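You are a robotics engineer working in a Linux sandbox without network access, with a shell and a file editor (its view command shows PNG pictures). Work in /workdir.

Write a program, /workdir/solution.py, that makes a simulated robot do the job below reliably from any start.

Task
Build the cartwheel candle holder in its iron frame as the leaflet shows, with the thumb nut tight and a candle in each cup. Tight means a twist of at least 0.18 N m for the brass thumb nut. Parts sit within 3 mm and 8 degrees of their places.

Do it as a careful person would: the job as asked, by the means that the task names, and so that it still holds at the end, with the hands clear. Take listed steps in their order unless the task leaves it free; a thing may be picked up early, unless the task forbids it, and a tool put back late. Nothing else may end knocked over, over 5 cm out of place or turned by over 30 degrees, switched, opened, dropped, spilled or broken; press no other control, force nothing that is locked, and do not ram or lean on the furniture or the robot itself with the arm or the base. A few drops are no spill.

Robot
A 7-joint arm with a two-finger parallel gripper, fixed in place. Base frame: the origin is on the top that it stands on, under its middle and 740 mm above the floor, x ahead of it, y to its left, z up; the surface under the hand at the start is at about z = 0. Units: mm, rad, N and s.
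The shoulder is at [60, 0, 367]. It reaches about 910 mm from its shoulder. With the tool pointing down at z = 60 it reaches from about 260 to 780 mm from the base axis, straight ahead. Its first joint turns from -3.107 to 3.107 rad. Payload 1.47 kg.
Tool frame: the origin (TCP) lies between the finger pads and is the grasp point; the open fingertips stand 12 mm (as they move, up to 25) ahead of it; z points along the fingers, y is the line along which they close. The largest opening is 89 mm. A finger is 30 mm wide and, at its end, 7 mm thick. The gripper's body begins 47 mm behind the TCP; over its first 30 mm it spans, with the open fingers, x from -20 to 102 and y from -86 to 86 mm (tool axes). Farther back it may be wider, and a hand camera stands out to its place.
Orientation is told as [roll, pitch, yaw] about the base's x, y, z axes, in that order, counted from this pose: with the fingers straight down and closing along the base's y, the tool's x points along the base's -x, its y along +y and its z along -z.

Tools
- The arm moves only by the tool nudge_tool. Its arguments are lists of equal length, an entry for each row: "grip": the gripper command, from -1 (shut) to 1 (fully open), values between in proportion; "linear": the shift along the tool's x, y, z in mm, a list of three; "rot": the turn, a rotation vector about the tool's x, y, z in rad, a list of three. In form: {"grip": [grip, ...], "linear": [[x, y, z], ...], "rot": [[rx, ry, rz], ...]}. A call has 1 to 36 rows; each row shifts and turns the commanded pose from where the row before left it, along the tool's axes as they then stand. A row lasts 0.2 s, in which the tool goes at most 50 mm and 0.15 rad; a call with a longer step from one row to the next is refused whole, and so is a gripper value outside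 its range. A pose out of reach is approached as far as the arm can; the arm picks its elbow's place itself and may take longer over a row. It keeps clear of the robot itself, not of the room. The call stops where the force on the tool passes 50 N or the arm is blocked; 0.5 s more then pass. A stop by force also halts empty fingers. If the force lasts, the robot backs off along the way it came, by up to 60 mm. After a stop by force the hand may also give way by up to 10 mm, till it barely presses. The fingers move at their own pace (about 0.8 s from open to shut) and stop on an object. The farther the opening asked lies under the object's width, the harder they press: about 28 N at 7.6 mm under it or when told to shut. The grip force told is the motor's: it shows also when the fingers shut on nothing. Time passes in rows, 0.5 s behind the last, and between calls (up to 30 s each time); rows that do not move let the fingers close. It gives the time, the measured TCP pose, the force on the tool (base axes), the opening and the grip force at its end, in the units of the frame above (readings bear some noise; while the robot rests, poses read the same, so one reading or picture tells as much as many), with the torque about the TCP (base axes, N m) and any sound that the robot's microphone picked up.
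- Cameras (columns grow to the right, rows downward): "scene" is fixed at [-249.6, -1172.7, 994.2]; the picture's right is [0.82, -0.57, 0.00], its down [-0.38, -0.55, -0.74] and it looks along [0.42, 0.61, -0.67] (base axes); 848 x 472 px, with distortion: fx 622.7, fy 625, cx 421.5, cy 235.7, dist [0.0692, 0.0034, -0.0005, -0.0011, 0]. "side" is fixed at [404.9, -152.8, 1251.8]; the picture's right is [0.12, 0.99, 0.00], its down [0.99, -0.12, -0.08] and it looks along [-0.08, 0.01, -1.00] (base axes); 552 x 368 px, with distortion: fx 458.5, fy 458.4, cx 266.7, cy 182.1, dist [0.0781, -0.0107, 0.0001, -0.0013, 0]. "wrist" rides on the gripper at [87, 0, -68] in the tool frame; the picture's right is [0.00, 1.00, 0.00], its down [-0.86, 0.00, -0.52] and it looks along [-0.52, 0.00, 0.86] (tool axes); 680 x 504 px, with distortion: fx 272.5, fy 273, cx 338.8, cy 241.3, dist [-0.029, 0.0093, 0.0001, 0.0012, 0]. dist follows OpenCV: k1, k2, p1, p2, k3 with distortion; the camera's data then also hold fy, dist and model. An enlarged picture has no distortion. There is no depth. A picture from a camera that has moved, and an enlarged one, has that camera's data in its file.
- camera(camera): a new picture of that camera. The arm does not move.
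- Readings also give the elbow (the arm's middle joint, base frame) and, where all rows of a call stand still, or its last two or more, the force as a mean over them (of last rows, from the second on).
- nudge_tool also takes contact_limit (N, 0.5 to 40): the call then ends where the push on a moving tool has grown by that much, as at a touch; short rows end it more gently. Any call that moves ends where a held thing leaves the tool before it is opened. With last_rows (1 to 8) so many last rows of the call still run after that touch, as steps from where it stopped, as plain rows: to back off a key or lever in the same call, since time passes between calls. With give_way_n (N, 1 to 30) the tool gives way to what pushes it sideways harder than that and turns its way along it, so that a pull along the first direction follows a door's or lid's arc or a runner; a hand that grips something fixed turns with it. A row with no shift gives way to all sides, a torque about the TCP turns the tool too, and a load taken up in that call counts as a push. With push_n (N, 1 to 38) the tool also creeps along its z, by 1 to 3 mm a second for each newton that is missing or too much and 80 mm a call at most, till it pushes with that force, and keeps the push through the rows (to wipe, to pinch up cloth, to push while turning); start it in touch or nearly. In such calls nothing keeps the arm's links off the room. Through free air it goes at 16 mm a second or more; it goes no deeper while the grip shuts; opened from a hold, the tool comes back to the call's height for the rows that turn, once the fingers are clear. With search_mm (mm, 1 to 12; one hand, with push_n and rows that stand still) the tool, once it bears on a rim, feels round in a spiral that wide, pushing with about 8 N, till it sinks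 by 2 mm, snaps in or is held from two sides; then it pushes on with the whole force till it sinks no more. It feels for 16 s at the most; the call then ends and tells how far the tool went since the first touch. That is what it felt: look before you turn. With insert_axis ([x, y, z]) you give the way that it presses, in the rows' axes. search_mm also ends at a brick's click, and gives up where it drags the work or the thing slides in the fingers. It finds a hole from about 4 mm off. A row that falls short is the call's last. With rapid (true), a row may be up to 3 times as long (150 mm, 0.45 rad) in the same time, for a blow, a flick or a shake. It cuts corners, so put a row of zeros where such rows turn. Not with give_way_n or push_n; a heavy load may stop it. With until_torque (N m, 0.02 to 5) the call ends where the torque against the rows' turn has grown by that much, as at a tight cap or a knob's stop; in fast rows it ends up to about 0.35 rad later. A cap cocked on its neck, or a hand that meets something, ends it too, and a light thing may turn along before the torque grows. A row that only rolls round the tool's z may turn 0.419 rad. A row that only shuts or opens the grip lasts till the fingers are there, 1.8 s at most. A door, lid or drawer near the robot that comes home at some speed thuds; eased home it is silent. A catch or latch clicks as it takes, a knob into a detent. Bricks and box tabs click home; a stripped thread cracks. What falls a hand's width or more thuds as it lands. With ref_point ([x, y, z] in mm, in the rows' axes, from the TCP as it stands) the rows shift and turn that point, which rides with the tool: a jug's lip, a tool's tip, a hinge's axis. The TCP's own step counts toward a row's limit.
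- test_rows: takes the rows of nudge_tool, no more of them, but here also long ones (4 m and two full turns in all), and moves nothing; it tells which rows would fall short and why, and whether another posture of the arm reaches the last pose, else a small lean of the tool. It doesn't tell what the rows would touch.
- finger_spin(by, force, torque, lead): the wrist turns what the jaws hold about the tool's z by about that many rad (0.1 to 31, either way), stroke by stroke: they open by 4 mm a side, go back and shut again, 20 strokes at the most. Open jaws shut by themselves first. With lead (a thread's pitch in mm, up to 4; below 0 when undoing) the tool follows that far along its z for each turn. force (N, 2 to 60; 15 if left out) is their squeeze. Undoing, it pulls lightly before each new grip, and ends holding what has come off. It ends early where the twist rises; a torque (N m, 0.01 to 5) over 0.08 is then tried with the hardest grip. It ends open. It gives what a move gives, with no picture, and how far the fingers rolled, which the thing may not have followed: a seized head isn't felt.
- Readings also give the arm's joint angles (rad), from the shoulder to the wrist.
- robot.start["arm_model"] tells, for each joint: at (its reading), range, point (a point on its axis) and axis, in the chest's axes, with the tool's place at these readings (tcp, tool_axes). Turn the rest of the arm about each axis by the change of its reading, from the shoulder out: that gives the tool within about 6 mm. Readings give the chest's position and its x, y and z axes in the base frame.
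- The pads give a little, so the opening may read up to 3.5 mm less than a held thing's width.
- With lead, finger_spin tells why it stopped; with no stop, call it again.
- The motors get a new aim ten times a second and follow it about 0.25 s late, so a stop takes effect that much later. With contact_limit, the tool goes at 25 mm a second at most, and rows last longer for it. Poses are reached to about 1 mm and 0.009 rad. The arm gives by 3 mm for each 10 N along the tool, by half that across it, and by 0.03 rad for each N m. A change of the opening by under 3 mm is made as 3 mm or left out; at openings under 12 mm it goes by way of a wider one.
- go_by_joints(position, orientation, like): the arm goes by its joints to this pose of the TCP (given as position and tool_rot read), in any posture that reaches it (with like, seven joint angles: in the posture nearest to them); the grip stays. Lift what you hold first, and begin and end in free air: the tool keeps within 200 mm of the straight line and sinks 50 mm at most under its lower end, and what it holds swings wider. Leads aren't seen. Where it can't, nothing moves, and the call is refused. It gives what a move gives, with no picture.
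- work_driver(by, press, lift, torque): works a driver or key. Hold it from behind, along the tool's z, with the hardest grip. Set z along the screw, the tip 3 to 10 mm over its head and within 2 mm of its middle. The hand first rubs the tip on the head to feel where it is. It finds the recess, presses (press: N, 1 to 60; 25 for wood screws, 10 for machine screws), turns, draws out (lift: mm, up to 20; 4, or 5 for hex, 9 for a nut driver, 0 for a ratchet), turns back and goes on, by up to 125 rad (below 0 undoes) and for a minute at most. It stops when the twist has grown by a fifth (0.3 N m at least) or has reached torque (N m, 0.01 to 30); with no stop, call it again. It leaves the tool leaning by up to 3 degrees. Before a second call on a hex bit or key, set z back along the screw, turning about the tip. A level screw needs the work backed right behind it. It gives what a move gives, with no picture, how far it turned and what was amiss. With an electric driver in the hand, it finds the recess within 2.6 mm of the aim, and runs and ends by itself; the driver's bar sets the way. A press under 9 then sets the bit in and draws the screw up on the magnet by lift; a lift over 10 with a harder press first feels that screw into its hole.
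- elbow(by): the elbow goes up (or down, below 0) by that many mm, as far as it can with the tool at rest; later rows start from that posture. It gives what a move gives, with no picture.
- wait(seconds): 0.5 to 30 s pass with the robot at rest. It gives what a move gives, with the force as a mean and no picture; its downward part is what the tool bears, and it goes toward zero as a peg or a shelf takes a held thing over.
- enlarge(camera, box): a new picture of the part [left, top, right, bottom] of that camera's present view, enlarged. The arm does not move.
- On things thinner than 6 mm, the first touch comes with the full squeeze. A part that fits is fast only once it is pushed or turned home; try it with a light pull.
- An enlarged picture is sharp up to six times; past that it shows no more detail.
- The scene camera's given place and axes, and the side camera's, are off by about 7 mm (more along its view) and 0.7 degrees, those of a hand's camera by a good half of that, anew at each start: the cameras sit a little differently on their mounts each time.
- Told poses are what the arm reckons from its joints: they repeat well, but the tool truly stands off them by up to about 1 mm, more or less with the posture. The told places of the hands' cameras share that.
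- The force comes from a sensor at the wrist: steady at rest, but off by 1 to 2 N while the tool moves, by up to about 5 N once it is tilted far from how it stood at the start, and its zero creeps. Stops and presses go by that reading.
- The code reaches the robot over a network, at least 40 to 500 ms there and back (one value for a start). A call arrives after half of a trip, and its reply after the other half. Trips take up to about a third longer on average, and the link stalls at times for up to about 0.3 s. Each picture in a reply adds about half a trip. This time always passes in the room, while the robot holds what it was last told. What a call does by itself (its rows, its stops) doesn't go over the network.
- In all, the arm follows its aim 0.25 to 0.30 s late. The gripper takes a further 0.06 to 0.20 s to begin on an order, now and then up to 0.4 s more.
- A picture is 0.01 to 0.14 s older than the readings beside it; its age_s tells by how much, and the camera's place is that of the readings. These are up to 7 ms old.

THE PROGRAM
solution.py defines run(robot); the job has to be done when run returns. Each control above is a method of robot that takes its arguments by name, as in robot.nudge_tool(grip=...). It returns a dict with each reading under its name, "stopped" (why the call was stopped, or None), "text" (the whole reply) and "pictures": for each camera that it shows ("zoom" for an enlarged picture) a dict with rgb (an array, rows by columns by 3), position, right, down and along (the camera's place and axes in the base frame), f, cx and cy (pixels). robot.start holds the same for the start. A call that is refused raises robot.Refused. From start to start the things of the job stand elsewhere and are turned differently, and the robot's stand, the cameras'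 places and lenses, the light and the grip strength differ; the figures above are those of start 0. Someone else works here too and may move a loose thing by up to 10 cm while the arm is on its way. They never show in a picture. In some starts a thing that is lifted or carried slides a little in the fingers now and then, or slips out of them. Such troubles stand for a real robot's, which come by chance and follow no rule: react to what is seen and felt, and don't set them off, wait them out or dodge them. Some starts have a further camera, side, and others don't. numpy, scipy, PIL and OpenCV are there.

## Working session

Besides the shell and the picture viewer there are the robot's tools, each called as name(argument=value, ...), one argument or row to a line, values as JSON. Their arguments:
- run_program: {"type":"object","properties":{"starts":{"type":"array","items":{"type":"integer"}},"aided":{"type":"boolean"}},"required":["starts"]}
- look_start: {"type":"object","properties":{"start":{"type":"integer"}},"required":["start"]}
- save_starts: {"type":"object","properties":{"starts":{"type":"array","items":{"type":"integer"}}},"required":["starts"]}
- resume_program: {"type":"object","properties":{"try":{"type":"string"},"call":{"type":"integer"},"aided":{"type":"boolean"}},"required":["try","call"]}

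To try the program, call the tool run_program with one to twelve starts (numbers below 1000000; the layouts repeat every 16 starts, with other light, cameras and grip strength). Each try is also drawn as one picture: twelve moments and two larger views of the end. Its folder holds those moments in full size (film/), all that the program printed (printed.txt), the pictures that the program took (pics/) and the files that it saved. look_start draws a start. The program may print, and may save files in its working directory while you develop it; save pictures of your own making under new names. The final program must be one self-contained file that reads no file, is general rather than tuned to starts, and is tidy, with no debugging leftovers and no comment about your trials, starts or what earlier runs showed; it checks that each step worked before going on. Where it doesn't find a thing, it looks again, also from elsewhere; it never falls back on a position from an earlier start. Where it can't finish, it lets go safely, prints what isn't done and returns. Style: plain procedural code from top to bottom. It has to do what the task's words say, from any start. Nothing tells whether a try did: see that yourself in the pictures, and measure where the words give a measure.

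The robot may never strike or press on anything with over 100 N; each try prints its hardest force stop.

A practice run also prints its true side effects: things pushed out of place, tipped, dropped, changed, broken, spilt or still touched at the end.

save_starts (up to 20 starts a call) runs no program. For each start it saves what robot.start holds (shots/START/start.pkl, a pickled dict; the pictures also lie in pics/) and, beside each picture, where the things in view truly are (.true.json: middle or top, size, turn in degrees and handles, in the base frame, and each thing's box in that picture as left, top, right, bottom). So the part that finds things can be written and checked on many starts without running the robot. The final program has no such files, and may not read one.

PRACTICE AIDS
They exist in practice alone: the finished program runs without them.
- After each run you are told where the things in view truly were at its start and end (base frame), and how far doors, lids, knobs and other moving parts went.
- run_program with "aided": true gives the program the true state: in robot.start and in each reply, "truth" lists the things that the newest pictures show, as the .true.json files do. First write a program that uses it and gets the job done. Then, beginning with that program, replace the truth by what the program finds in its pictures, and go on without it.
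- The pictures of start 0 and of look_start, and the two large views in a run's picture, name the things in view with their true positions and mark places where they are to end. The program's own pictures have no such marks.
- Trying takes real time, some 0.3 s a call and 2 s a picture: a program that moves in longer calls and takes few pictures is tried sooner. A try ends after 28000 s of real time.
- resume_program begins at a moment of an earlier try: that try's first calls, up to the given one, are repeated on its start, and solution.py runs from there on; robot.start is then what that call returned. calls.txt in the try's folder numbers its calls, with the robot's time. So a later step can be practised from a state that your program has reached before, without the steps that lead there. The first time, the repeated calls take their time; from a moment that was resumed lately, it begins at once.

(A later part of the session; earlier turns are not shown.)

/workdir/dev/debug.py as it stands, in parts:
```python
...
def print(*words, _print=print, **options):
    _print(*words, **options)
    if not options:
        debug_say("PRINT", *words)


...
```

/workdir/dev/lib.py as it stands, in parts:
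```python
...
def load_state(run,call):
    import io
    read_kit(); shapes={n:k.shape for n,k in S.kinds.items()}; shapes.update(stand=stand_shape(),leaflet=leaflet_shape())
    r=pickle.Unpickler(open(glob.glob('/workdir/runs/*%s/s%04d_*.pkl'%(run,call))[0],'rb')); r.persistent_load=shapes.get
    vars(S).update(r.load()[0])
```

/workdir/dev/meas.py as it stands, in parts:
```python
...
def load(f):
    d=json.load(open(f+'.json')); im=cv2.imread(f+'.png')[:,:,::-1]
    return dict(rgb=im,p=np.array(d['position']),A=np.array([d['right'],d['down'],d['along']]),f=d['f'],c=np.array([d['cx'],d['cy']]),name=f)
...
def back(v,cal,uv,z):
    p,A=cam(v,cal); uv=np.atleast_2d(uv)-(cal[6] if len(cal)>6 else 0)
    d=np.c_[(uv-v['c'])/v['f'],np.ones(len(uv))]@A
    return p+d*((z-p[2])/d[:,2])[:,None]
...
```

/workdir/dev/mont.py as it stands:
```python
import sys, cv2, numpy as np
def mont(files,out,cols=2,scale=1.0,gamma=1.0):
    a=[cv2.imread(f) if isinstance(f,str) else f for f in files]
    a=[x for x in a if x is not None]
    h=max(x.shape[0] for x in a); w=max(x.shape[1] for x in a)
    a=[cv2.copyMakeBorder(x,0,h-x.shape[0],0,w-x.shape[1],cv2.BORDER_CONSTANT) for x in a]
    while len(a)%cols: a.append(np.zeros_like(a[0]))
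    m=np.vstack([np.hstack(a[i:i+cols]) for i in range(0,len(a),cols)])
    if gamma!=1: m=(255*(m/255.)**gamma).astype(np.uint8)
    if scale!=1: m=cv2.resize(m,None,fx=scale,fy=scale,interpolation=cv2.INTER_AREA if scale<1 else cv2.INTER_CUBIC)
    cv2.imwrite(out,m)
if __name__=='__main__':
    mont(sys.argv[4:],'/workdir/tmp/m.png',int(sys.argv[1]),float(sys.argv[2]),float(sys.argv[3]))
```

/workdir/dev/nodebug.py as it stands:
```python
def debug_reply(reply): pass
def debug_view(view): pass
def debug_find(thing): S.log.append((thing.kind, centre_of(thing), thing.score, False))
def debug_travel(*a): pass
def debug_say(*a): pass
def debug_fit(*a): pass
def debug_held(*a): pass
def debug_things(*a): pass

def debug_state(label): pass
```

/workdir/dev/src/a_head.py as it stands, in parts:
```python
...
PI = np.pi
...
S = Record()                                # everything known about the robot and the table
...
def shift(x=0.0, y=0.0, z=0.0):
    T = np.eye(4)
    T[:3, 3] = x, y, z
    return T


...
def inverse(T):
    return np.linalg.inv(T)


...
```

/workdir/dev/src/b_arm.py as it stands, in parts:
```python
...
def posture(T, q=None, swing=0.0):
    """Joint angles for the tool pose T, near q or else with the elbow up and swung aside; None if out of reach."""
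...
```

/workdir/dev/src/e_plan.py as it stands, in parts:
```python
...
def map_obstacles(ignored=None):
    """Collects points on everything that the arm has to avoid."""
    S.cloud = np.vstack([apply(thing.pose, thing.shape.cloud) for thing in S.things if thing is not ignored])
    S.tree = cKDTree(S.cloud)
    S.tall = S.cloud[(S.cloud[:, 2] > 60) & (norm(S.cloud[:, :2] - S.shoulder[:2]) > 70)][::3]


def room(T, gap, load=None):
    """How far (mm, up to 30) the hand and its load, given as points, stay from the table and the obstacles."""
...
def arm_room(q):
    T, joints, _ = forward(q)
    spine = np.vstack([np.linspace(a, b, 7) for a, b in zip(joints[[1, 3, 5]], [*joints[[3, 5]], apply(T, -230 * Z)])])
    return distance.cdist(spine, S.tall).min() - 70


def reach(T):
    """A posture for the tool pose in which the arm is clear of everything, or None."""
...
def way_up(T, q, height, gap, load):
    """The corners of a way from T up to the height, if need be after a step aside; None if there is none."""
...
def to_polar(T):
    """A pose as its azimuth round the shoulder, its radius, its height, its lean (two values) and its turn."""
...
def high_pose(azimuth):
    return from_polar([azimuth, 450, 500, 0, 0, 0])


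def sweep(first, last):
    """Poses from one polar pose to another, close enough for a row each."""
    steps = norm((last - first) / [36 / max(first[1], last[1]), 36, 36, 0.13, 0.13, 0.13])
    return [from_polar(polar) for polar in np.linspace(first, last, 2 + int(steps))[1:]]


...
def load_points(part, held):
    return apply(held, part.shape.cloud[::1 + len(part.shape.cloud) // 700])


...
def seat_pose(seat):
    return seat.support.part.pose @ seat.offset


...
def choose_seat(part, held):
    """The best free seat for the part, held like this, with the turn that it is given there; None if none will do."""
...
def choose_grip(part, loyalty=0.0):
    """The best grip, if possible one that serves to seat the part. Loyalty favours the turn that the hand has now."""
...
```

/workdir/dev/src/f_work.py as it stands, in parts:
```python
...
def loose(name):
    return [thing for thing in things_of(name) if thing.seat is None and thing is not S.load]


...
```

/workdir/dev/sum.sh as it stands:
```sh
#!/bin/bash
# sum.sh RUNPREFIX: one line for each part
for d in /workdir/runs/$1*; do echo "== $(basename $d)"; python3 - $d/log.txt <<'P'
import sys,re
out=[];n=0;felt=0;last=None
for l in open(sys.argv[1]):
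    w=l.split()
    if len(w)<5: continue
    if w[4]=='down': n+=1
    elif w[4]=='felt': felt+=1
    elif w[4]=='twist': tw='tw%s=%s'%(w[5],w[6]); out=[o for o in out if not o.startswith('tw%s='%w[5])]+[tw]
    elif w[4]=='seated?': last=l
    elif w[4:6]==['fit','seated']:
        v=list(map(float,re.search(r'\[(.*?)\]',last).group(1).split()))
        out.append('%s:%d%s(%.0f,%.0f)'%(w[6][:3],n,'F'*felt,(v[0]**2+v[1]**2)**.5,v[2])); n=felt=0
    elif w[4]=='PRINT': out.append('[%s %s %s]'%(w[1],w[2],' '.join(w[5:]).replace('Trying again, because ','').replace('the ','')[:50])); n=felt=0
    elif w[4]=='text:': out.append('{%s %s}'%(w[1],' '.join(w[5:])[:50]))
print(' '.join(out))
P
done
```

```bash
cd /workdir && dev/sum.sh 024 | cut -c1-900; for s in 1 4 5; do echo "== $s"; grep -B4 -A12 "left the tool; the comm" runs/024_start$s/log.txt | grep -v "PRINT Trying again, because the arm\| fit far0\| frame \| travel " | sed 's/ cpu[0-9]*//; s/  */ /g; s/\[ /[/g; s/ \]/]/g' | cut -c1-150 | head -32; done
```

```text
== 024_start1
[c39 p14 arm was stopped on its way: stopped in row 12: hel] rim:1(0,0) rim:1(0,2) rim:1(1,1) hub:1(0,0) spo:1(2,1) spo:4(1,1) spo:1(1,1) spo:5F(2,0) spo:4(1,0) spo:5F(1,0) was:1(1,0) tw11=0.25 nut:1(0,0) [c395 p96 cup is no longer where it was.] cup:1(1,-1) cup:2(1,-0) cup:3(1,-0) can:1(1,-0) can:1(1,1) [c512 p132 there is no free way.] can:1(1,-1) [c537 p138 Not seated: [] 0.25]
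== 024_start4
rim:2(1,1) rim:1(1,1) rim:2(1,1) hub:1(0,1) spo:1(2,0) spo:1(0,0) spo:4(0,2) spo:5F(1,1) spo:2(1,1) spo:1(1,1) {c256 ['heard: thud']} [c256 p73 arm was stopped on its way: stopped in row 20: hel] was:1(0,0) [c289 p83 arm was stopped on its way: stopped in row 6: held] [c298 p87 nut is no longer where it was.] [c307 p91 nut is no longer where it was.] [c319 p95 nut is no longer where it was.] [c328 p99 nut is no longer where it was.] [c337 p103 nut is no longer where it was.] [c346 p107 nut is no longer where it was.] [c358 p111 nut is no longer where it was.] [c367 p115 nut is no longer where it was.] [c376 p119 nut is no longer where it was.] [c385 p123 nut is no longer where it was.] [c397 p127 nut is no longer where it was.] [c398 p127 Not seated: ['nut', 'cup', 'cup', 'cup', 'candle',]
== 024_start5
rim:1(0,1) rim:1(0,1) rim:1(1,1) hub:1(0,1) spo:1(1,0) spo:2(1,1) spo:1(0,0) spo:5F(1,0) spo:5F(1,1) spo:1(0,1) was:1(0,1) [c270 p77 arm was stopped on its way: stopped in row 6: held] [c282 p81 fingers did not close well on nut.] [c291 p83 fingers did not close well on nut.] [c303 p85 fingers did not close well on nut.] [c312 p87 fingers did not close well on nut.] [c419 p97 nut does not go into its seat.] [c517 p105 nut does not go into its seat.] [c521 p105 there is no room to put nut down.] nut:8(4,-1) cup:1(0,-1) cup:1(1,-1) cup:2(1,-0) can:1(0,-1) can:1(0,1) can:1(0,1) [c803 p146 Not seated: [] 0]
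== 024_start6
rim:1(1,-0) rim:1(1,1) rim:1(0,0) [c83 p25 there is no free way.] [c84 p25 there is no free way.] [c85 p25 there is no free way.] [c89 p25 there is no free way.] [c90 p25 there is no free way.] [c91 p25 there is no free way.] [c92 p25 there is no free way.] [c96 p25 there is no free way.] [c97 p25 there is no free way.] [c98 p25 there is no free way.] [c99 p25 there is no free way.] [c103 p25 there is no free way.] [c104 p25 Not seated: ['hub', 'spoke', 'spoke', 'spoke', 'sp]
== 1
 107.4 c32 p13 grip rim [242.21 194.66 13.] cost 0.48 play 18 [0. -0. -0.65]
 109.9 c34 p14 fit near rim [242.43 194.19 13.] yaw 1.82 score 0.89 p 14
 114.9 c37 p14 gap 28.1 off [-0.19 0.35 -1.05]
 119.5 c39 p14 stopped: stopped in row 12: the held thing left the tool; the commanded pose is now the measured on
 131.7 c44 p16 find rim [357.67 87.14 13.] 0.43 tilt 0.0
 131.7 c44 p16 find rim [357.67 87.14 13.] 0.43 tilt 0.0
 171.0 c61 p24 find rim [355.72 85.24 13.] 0.43 tilt 0.0
 171.0 c61 p24 find rim [355.74 85.24 13.] 0.43 tilt 0.0
 171.0 c61 p24 grip rim [298.22 4.72 13.] cost 1.29 play 18 [0. -0. -0.1]
 213.5 c64 p25 fit far rim [297.77 4.45 13.] yaw 1.6 score 0.66 p 25
== 4
 499.2 c249 p72 grip washer [117.62 351.68 6.5] cost 0.37 play 18 [0. -0. -0.1]
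 501.4 c251 p73 fit near washer [117.59 351.42 6.5] yaw 0.0 score 0.97 p 73
 506.1 c254 p73 gap 21.5 off [-0.42 -0.02 0.54]
 512.5 c256 p73 stopped: stopped in row 20: the held thing left the tool; the commanded pose is now the measured on
 512.5 c256 p73 text: ['heard: thud']
 523.5 c261 p75 find washer [405.35 28.17 6.5] 0.89 tilt 0.0
 523.5 c261 p75 grip washer [405.35 28.17 6.5] cost 0.36 play 18 [0. -0. -0.08]
 529.6 c263 p76 fit far washer [404.48 28.21 6.5] yaw 0.0 score 0.86 p 76
 529.6 c263 p76 grip washer [404.48 28.21 6.5] cost 0.37 play 18 [0. -0. -0.08]
 531.8 c265 p77 fit near washer [404.43 28.44 6.5] yaw 0.0 score 0.95 p 77
 537.3 c268 p77 gap 20.4 off [0.14 0.16 0.14]
 543.4 c272 p79 held 0.76 [-0.46 -0.21 0.38] [-1.3 1.23 0.15] gap 20.4
 543.4 c272 p79 fit hover washer [343.05 -192.81 77.01] yaw -0.48 score 0.95 p 79
 545.6 c273 p79 astray 1.26 left [0.11 -0.46 0.02] [-2.61 -0.02 -1.01]
--
 561.8 c282 p82 fit far nut [588.16 124.25 11.] yaw 0.0 score 0.82 p 82
 561.8 c282 p82 grip nut [588.16 124.25 11.] cost 0.36 play 18 [0. -0. 0.03]
 564.0 c284 p83 fit near nut [587.56 124.18 11.] yaw 0.0 score 0.9 p 83
 568.7 c287 p83 gap 27.8 off [-0.16 0.32 0.18]
 572.6 c289 p83 stopped: stopped in row 6: the held thing left the tool; the commanded pose is now the measured one
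 583.6 c294 p85 find nut [607.08 18.14 11.] 0.73 tilt 0.0
 583.6 c294 p85 find nut [607.15 25.9 11.] 0.47 tilt 0.0
 583.6 c294 p85 grip nut [607.08 18.14 11.] cost 9.48 play 18 [-0.57 0.18 1.26]
 592.3 c296 p86 fit far nut [605.88 19.68 11.] yaw 0.0 score 0.51 p 86
 592.3 c296 p86 grip nut [605.88 19.68 11.] cost 9.48 play 18 [-0.57 0.18 1.26]
 597.0 c298 p87 PRINT Trying again, because the nut is no longer where it was.
== 5
 594.9 c263 p76 grip nut [291.85 299.07 11.] cost 0.32 play 18 [0. -0. -0.13]
 597.6 c265 p77 fit near nut [291.8 298.86 11.] yaw 0.0 score 0.9 p 77
 603.4 c268 p77 gap 27.5 off [-0. 0.04 0.18]
 607.7 c270 p77 stopped: stopped in row 6: the held thing left the tool; the commanded pose is now the measured one
 627.6 c275 p79 find nut [350.19 299.63 11.] 0.58 tilt 0.0
 627.6 c275 p79 grip nut [350.19 299.63 11.] cost 0.3 play 18 [0. -0. -0.02]
 634.5 c277 p80 fit far nut [352.66 297.89 11.] yaw 0.0 score 0.53 p 80
 634.5 c277 p80 grip nut [352.66 297.89 11.] cost 0.31 play 18 [0. -0. -0.01]
 637.2 c279 p81 fit near nut [347.39 297.67 11.] yaw 0.0 score 0.5 p 81
 643.8 c282 p81 gap 22.0 off [0.41 -0.47 0.98]
 643.8 c282 p81 PRINT Trying again, because the fingers did not close well on the nut.
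```

```bash
cd /workdir && export OMP_NUM_THREADS=1 && python3 dev/show.py 024_start4 3 0.6 84r 86r 87r && cp tmp/m.png tmp/m1.png && python3 dev/show.py 024_start5 3 0.6 80r 81r 83r 89r 90r 92r && python3 -c "
import cv2,numpy as np
a,b=cv2.imread('tmp/m1.png'),cv2.imread('tmp/m.png'); cv2.imwrite('tmp/m.png',np.vstack([a,b]))"
```

```text
(no output)
```

View /workdir/tmp/m.png

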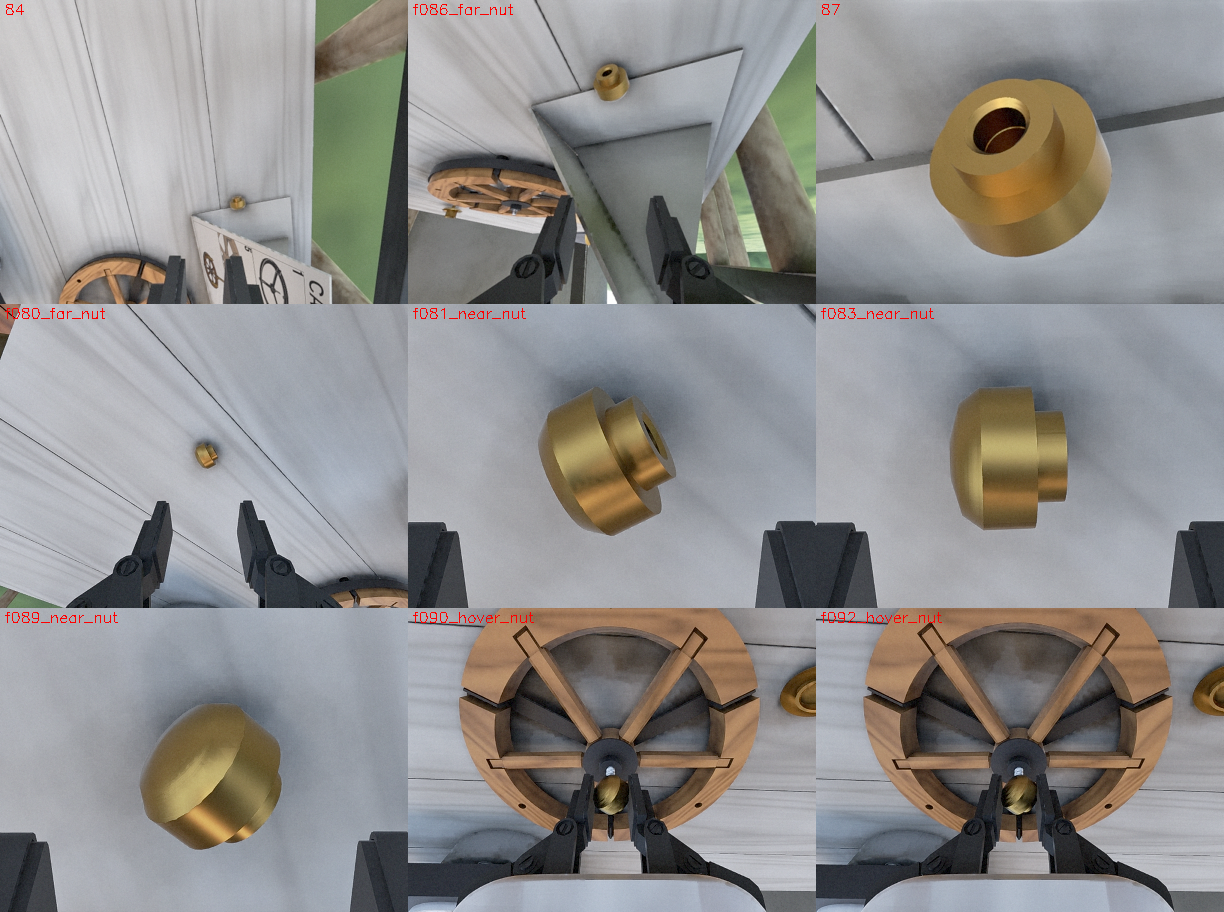

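```bash
cd /workdir && export OMP_NUM_THREADS=1 OPENBLAS_NUM_THREADS=1 && grep -A3 "c81 \|c82 " runs/024_start6/log.txt | sed 's/ cpu[0-9]*//; s/  */ /g; s/\[ /[/g; s/ \]/]/g' | cut -c1-200 | tail -6; grep -B3 "no free way" runs/024_start1/log.txt | sed 's/ cpu[0-9]*//; s/  */ /g' | cut -c1-160; ls runs/024_start6 | grep "^s00" | tr '\n' ' '; python3 - <<'P'
import re,glob,numpy as np
np.set_printoptions(precision=1,suppress=True,linewidth=200)
for f in sorted(glob.glob('runs/024*/log.txt')):
    kind=None; out=[]; prev=''
    for l in open(f):
        w=l.split()
        if len(w)<6: continue
        vs=[np.array(list(map(float,x.split()))) for x in re.findall(r'\[([-0-9. e]+)\]',l)]
        if w[4]=='grip': kind=w[5]
        if w[4]=='held' and kind!='nut' and (np.abs(vs[0]).max()>2 or np.abs(vs[1]).max()>50 or float(w[5])<.55): out.append('%s %s%s %s %s %s'%(w[1],kind,'(pressed)'*(prev=='pressed'),w[5],vs[0],vs[1].round()))
        prev=w[4]
    print(f); print('\n'.join(out[:12]))
P
```

```text
 200.9 c81 p25 travel 16 to [303.04 378.66 500.] off [-1.34 -0.06 0.6] 0.0 q [1. -0.07 0. 1.62 -0. 1.59 0.] is [-0.66 0.31 1.91 1.61 -0.29 1.64 0.24]
 204.7 c83 p25 grip hub [-220.55 424.14 13.] cost 1.4 play 18 [0. -0. 0.56]
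 204.7 c83 p25 PRINT Trying again, because there is no free way.
 214.9 c84 p25 grip hub [-220.55 424.14 13.] cost 1.4 play 18 [0. -0. 0.56]
1017.0 c506 p131 grip candle [ 379.05 -433.13 58.3 ] cost 1.77 play 18 [ 0.02 0.2 -0.11]
1025.6 c508 p132 fit near candle [ 378.39 -432.44 58.3 ] yaw 0.0 score 0.84 p 132
1030.3 c511 p132 gap 21.4 off [ 0. -0.66 -0.14]
1031.8 c512 p132 PRINT Trying again, because there is no free way.
s0023_rim.pkl s0041_rim.pkl s0061_rim.pkl s0079_hub.pkl s0083_hub.pkl s0084_hub.pkl s0085_hub.pkl s0089_hub.pkl s0090_hub.pkl s0091_hub.pkl s0092_hub.pkl s0096_hub.pkl s0097_hub.pkl s0098_hub.pkl s0099_hub.pkl runs/024_start1/log.txt
c430 cup 0.78 [-0.8  0.6  0.2] [ 18. -64. -12.]
c481 candle(pressed) 0.59 [-0.3  0.1  1.8] [-4. 78.  0.]
c529 candle 0.87 [-0.4  0.1  2.3] [-2.  9.  3.]
runs/024_start4/log.txt
c120 spoke 0.65 [-0.3 -0.2  1.9] [  0. -78.  -1.]
runs/024_start5/log.txt
c98 hub 0.77 [0.2 0.4 5.4] [ 2. -3. -3.]
c219 spoke(pressed) 0.67 [-0.3  0.  -2.9] [ -0. -28.   0.]
c234 spoke 0.78 [-0.8  0.4  0.7] [-0. 53.  2.]
runs/024_start6/log.txt
```

```bash
cd /workdir && export OMP_NUM_THREADS=1 OPENBLAS_NUM_THREADS=1 && cat > tmp/t10.py <<'E'
exec(open('/workdir/dev/lib.py').read())
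def explain(goal,gap,load=None):
    q=reach(goal); print(q,S.joints,to_polar(S.aim),to_polar(goal))
    for height in (0, 100, 140, 190, 250, 320, 400):
        out = way_up(S.aim, S.joints, height, gap, load); back = out and way_up(goal, q, height, gap, load)
        if not back: print(height,bool(out),bool(back)); continue
        first, last = to_polar(out[-1]), to_polar(back[-1])
        last[5] += 2 * PI * np.rint((first[5] - last[5] + S.joints[6] - q[6]) / (2 * PI))
        poses=sweep(first,last); qq=S.joints; 
        print(height,' room',min(room(T,gap,load) for T in poses),end='')
        ar=99
        for T in poses:
            q2=posture(T,qq)
            if q2 is None: print(' none',qq,to_polar(T)); break
            qq=q2; ar=min(ar,arm_room(qq))
        else: print(' end',qq,ar)
if __name__=='__main__':
    load_state('024_start6',83)
    part=loose('hub')[0]; g=choose_grip(part); map_obstacles(); explain(shift(z=105)@g.tool,74); print(S.arm.limits.T)
    for az in (0,1.5,2.1): print(posture(high_pose(az)))
E
python3 tmp/t10.py; grep "travel" runs/024_start6/log.txt | sed 's/ cpu[0-9]*//; s/  */ /g; s/\[ /[/g; s/ \]/]/g' | cut -c1-200 | head -8
```

```text
[ 1.5   0.54  0.67  2.07 -0.51  0.71 -0.21] [ 0.93 -0.07  0.06  1.62  0.01  1.59 -0.01] [  1.   449.73 499.85   0.    -0.     0.  ] [  2.16 508.47 134.76   0.    -0.     0.56]
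0  room 30.0 end [ 2.04  0.43  0.12  2.09 -0.08  0.63 -0.51] -44.70438395972744
100  room 30.0 end [ 2.04  0.43  0.12  2.09 -0.08  0.63 -0.51] -44.70438395972744
140  room 30.0 end [ 2.04  0.41  0.12  2.09 -0.08  0.64 -0.51] -44.69931086431572
190  room 30.0 end [ 2.04  0.31  0.12  2.07 -0.05  0.77 -0.53] -52.05185226236097
250  room 30.0 end [ 2.04  0.21  0.12  2.01 -0.03  0.92 -0.54] -54.73369254598063
320  room 30.0 end [ 2.04  0.14  0.12  1.9  -0.02  1.11 -0.55] -52.086241693101464
400  room 30.0 end [ 2.04  0.1   0.12  1.71 -0.01  1.33 -0.55] -49.890967768491365
[[-2.95 -1.92 -2.95  0.68 -2.95 -1.56 -2.95]
 [ 2.95  1.96  2.95  3.06  2.95  3.01  2.95]]
[ 0.   -0.07  0.    1.62 -0.    1.59  0.  ]
[ 1.5  -0.07  0.    1.62 -0.    1.59  0.  ]
[ 2.1  -0.07  0.    1.62 -0.    1.59  0.  ]
 12.8 c5 p0 travel 30 to [36.55 -494.79 502.4] off [0.15 -0.51 -0.9] 0.01 q [-1.75 0.15 0. 1.37 0.26 1.69 -1.81] is [-1.14 0.19 -0.71 1.36 0.37 1.73 -1.89]
 29.7 c15 p5 travel 12 to [327.52 416.82 502.4] off [0.28 0.18 -0.9] 0.01 q [0.87 0.15 0. 1.37 0.26 1.69 -1.81] is [0.39 0.17 0.56 1.38 0.17 1.67 -1.75]
 33.1 c17 p6 travel 12 to [83.25 494.79 502.4] off [0.05 -0.59 0.3] 0.01 q [1.39 0.15 0. 1.37 0.26 1.69 -1.81] is [0.7 0.2 0.81 1.37 0.12 1.68 -1.72]
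 59.0 c23 p9 travel 18 to [293.11 153.44 280.56] off [0.39 0.16 0.24] 0.0 q [0.55 -0.67 -0. 2.77 0.06 1.01 -0.91] is [-0.19 -0.84 0.67 2.73 0.59 1.18 -1.37]
 95.7 c25 p10 travel 23 to [17.61 406.99 144.55] off [0.79 0.61 -1.05] 0.0 q [1.67 0.15 0. 2.47 -0. 0.52 0.89] is [0.93 0.2 0.72 2.46 -0.27 0.54 1.09]
 98.2 c27 p11 travel 1 to [18.02 407.46 84.55] off [-0.32 -0.16 -0.15] 0.0 q [1.67 0.33 -0. 2.47 -0. 0.35 0.89] is [1.06 0.4 0.54 2.44 -0.54 0.41 1.29]
 135.3 c44 p15 travel 36 to [66.09 359.48 144.55] off [-0.09 -0.78 -0.05] 0.01 q [1.55 0.01 0. 2.65 -0. 0.48 -2.37] is [0.38 0.03 1.17 2.65 -0.05 0.48 -2.34]
 137.5 c46 p16 travel 1 to [65.29 359.23 84.55] off [-0.49 -0.73 0.55] 0.01 q [1.56 0.23 0. 2.64 -0. 0.27 -2.37] is [0.67 0.34 0.76 2.6 -0.68 0.36 -1.88]
```

```bash
cd /workdir && export OMP_NUM_THREADS=1 OPENBLAS_NUM_THREADS=1 && ls runs/024_start1 | grep "^s05" | tr '\n' ' '; cat > tmp/t11.py <<'E'
__name__='x'; exec(open('/workdir/tmp/t10.py').read())
load_state('024_start1',512)
part=S.load; map_obstacles(part); c=choose_seat(part,S.held); goal=shift(z=27)@seat_pose(c.seat)@c.spin@inverse(S.held)
print(goal[:3,3], room(S.aim,22,load_points(part,S.held)), room(goal,22,load_points(part,S.held)))
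explain(goal,22,load_points(part,S.held))
E
python3 tmp/t11.py; python3 - <<'P'
import re,glob,numpy as np,collections
R=collections.defaultdict(list)
for f in sorted(glob.glob('runs/024*/log.txt')+glob.glob('runs/018*/log.txt')):
    for l in open(f):
        w=l.split()
        if w[4:5]==['fit'] and w[5] in('near','far'): R[w[6],w[5]].append(float(w[-3]))
for k in sorted(R): print(k,len(R[k]),sorted(R[k])[:14])
P
```

```text
s0503_candle.pkl s0512_candle.pkl s0517_candle.pkl [214.85 -89.14 148.95] 12.212687600908511 5.3794893105043675
[ 0.04 -0.64 -0.69  3.06 -0.58  0.89  0.2 ] [-0.98  0.67  0.04  1.71 -0.01  0.96  0.11] [ -0.94 540.54 114.39   0.02   0.2   -0.11] [ -0.52 178.81 148.95  -0.05   0.19   0.24]
0  room 2.2578862412763945 end [ 0.04 -0.64 -0.69  3.06 -0.58  0.89  0.21] 68.76265873296427
100  room 2.2578862412763945 end [ 0.04 -0.64 -0.69  3.06 -0.58  0.89  0.21] 68.76265873296427
140  room 2.245312343281948 end [ 0.04 -0.64 -0.69  3.06 -0.58  0.89  0.21] 66.18684965368183
190  room 30.0 end [-0.53 -0.72  0.06  3.04 -0.    1.01 -0.2 ] -8.533212434762746
250  room 30.0 end [-0.53 -0.87  0.06  2.92  0.    1.28 -0.22] -32.938567326400744
320  room 30.0 end [-0.55 -0.92  0.06  2.74  0.    1.51 -0.23] -38.88450482401683
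400  room 30.0 end [-0.56 -0.89  0.06  2.5  -0.    1.72 -0.25] -40.99257083890946
('candle', 'far') 17 [0.72, 0.73, 0.74, 0.76, 0.76, 0.77, 0.77, 0.78, 0.78, 0.78, 0.79, 0.79, 0.79, 0.8]
('candle', 'near') 17 [0.78, 0.84, 0.84, 0.84, 0.84, 0.85, 0.85, 0.85, 0.85, 0.85, 0.86, 0.86, 0.86, 0.86]
('cup', 'far') 16 [0.73, 0.74, 0.76, 0.77, 0.79, 0.79, 0.82, 0.83, 0.83, 0.84, 0.84, 0.84, 0.85, 0.87]
('cup', 'near') 15 [0.7, 0.75, 0.79, 0.79, 0.8, 0.81, 0.82, 0.82, 0.82, 0.83, 0.83, 0.84, 0.84, 0.84]
('hub', 'far') 11 [0.61, 0.61, 0.61, 0.61, 0.75, 0.76, 0.77, 0.78, 0.78, 0.81, 0.83]
('hub', 'near') 8 [0.75, 0.79, 0.81, 0.81, 0.82, 0.82, 0.83, 0.85]
('nut', 'far') 23 [0.51, 0.52, 0.53, 0.53, 0.53, 0.53, 0.54, 0.54, 0.54, 0.55, 0.55, 0.55, 0.56, 0.57]
('nut', 'near') 12 [0.5, 0.52, 0.58, 0.59, 0.7, 0.88, 0.89, 0.9, 0.9, 0.9, 0.9, 0.91]
('rim', 'far') 26 [0.66, 0.73, 0.77, 0.81, 0.82, 0.84, 0.84, 0.84, 0.84, 0.85, 0.85, 0.85, 0.86, 0.86]
('rim', 'near') 25 [0.71, 0.82, 0.83, 0.84, 0.84, 0.85, 0.85, 0.86, 0.86, 0.86, 0.86, 0.86, 0.86, 0.87]
('spoke', 'far') 43 [0.77, 0.78, 0.81, 0.81, 0.82, 0.83, 0.83, 0.83, 0.83, 0.83, 0.83, 0.83, 0.84, 0.84]
('spoke', 'near') 43 [0.77, 0.85, 0.87, 0.87, 0.87, 0.87, 0.87, 0.88, 0.88, 0.88, 0.88, 0.88, 0.88, 0.88]
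('washer', 'far') 8 [0.82, 0.86, 0.89, 0.93, 0.94, 0.94, 0.95, 0.95]
('washer', 'near') 8 [0.9, 0.93, 0.95, 0.95, 0.96, 0.97, 0.97, 0.98]
```

```bash
cd /workdir && grep "held\| frame " runs/024_start5/log.txt | sed -n '/c32[0-9] \|c3[3-9][0-9] \|c4[0-9][0-9] \|c5[0-9][0-9] /p' | awk '{print $2,$5,$6}' | tr '\n' ';'; echo; grep -A14 "c521 " runs/024_start5/log.txt | sed 's/ cpu[0-9]*//; s/  */ /g; s/\[ /[/g; s/ \]/]/g' | cut -c1-130 | tail -8; cat dev/ed.py; python3 - <<'P'
import cv2,glob,pickle,numpy as np
ims=[cv2.imdecode(pickle.load(open('/workdir/runs/024_start4/v%03d.pkl'%n,'rb'))['jpg'],1)[:,:,::-1] for n in (3,4)]
cv2.imwrite('/workdir/tmp/m.png',np.hstack(ims))
P
```

```text
c325 held 0.54;c325 frame 0.74;c349 held 0.5;c349 frame 0.73;c373 held 0.54;c373 frame 0.71;c397 held 0.5;c397 frame 0.68;c423 held 0.47;c423 frame 0.79;c447 held 0.47;c447 frame 0.8;c471 held 0.57;c471 frame 0.8;c495 held 0.48;c495 frame 0.8;c525 held 0.52;c525 frame 0.86;c549 held 0.55;c549 frame 0.86;
1123.7 c532 p107 stopped: stopped in row 6: the force on the tool changed by as much as was asked; the commanded pos
1123.7 c532 p107 down [1.2 0.] [1.67 -0.04 11.5] [0.2 0.4 -0.4]
1132.1 c536 p107 stopped: stopped in row 5: the force on the tool changed by as much as was asked; the commanded pos
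1132.1 c536 p107 down [0. 1.2] [0.17 1.86 11.2] [0. 0.5 -0.1]
1140.3 c540 p107 stopped: stopped in row 6: the force on the tool changed by as much as was asked; the commanded pos
1140.3 c540 p107 down [-1.2 0.] [-1.23 -0.14 11.] [0.4 0.3 0.1]
1148.5 c544 p107 stopped: stopped in row 6: the force on the tool changed by as much as was asked; the commanded pos
1148.5 c544 p107 down [-0. -1.2] [-0.43 -0.44 10.8] [0.3 0.1 0.1]
def edit(path,*pairs):
    p='/workdir/dev/src/'+path if '/' not in path else path; s=open(p).read()
    for old,new in zip(pairs[::2],pairs[1::2]):
        if isinstance(old,tuple):
            a=s.index(old[0]); b=s.index(old[1],a) if old[1] else len(s); s=s[:a]+new+s[b:]
        else:
            assert s.count(old)==1,(s.count(old),old); s=s.replace(old,new)
    open(p,'w').write(s)
```

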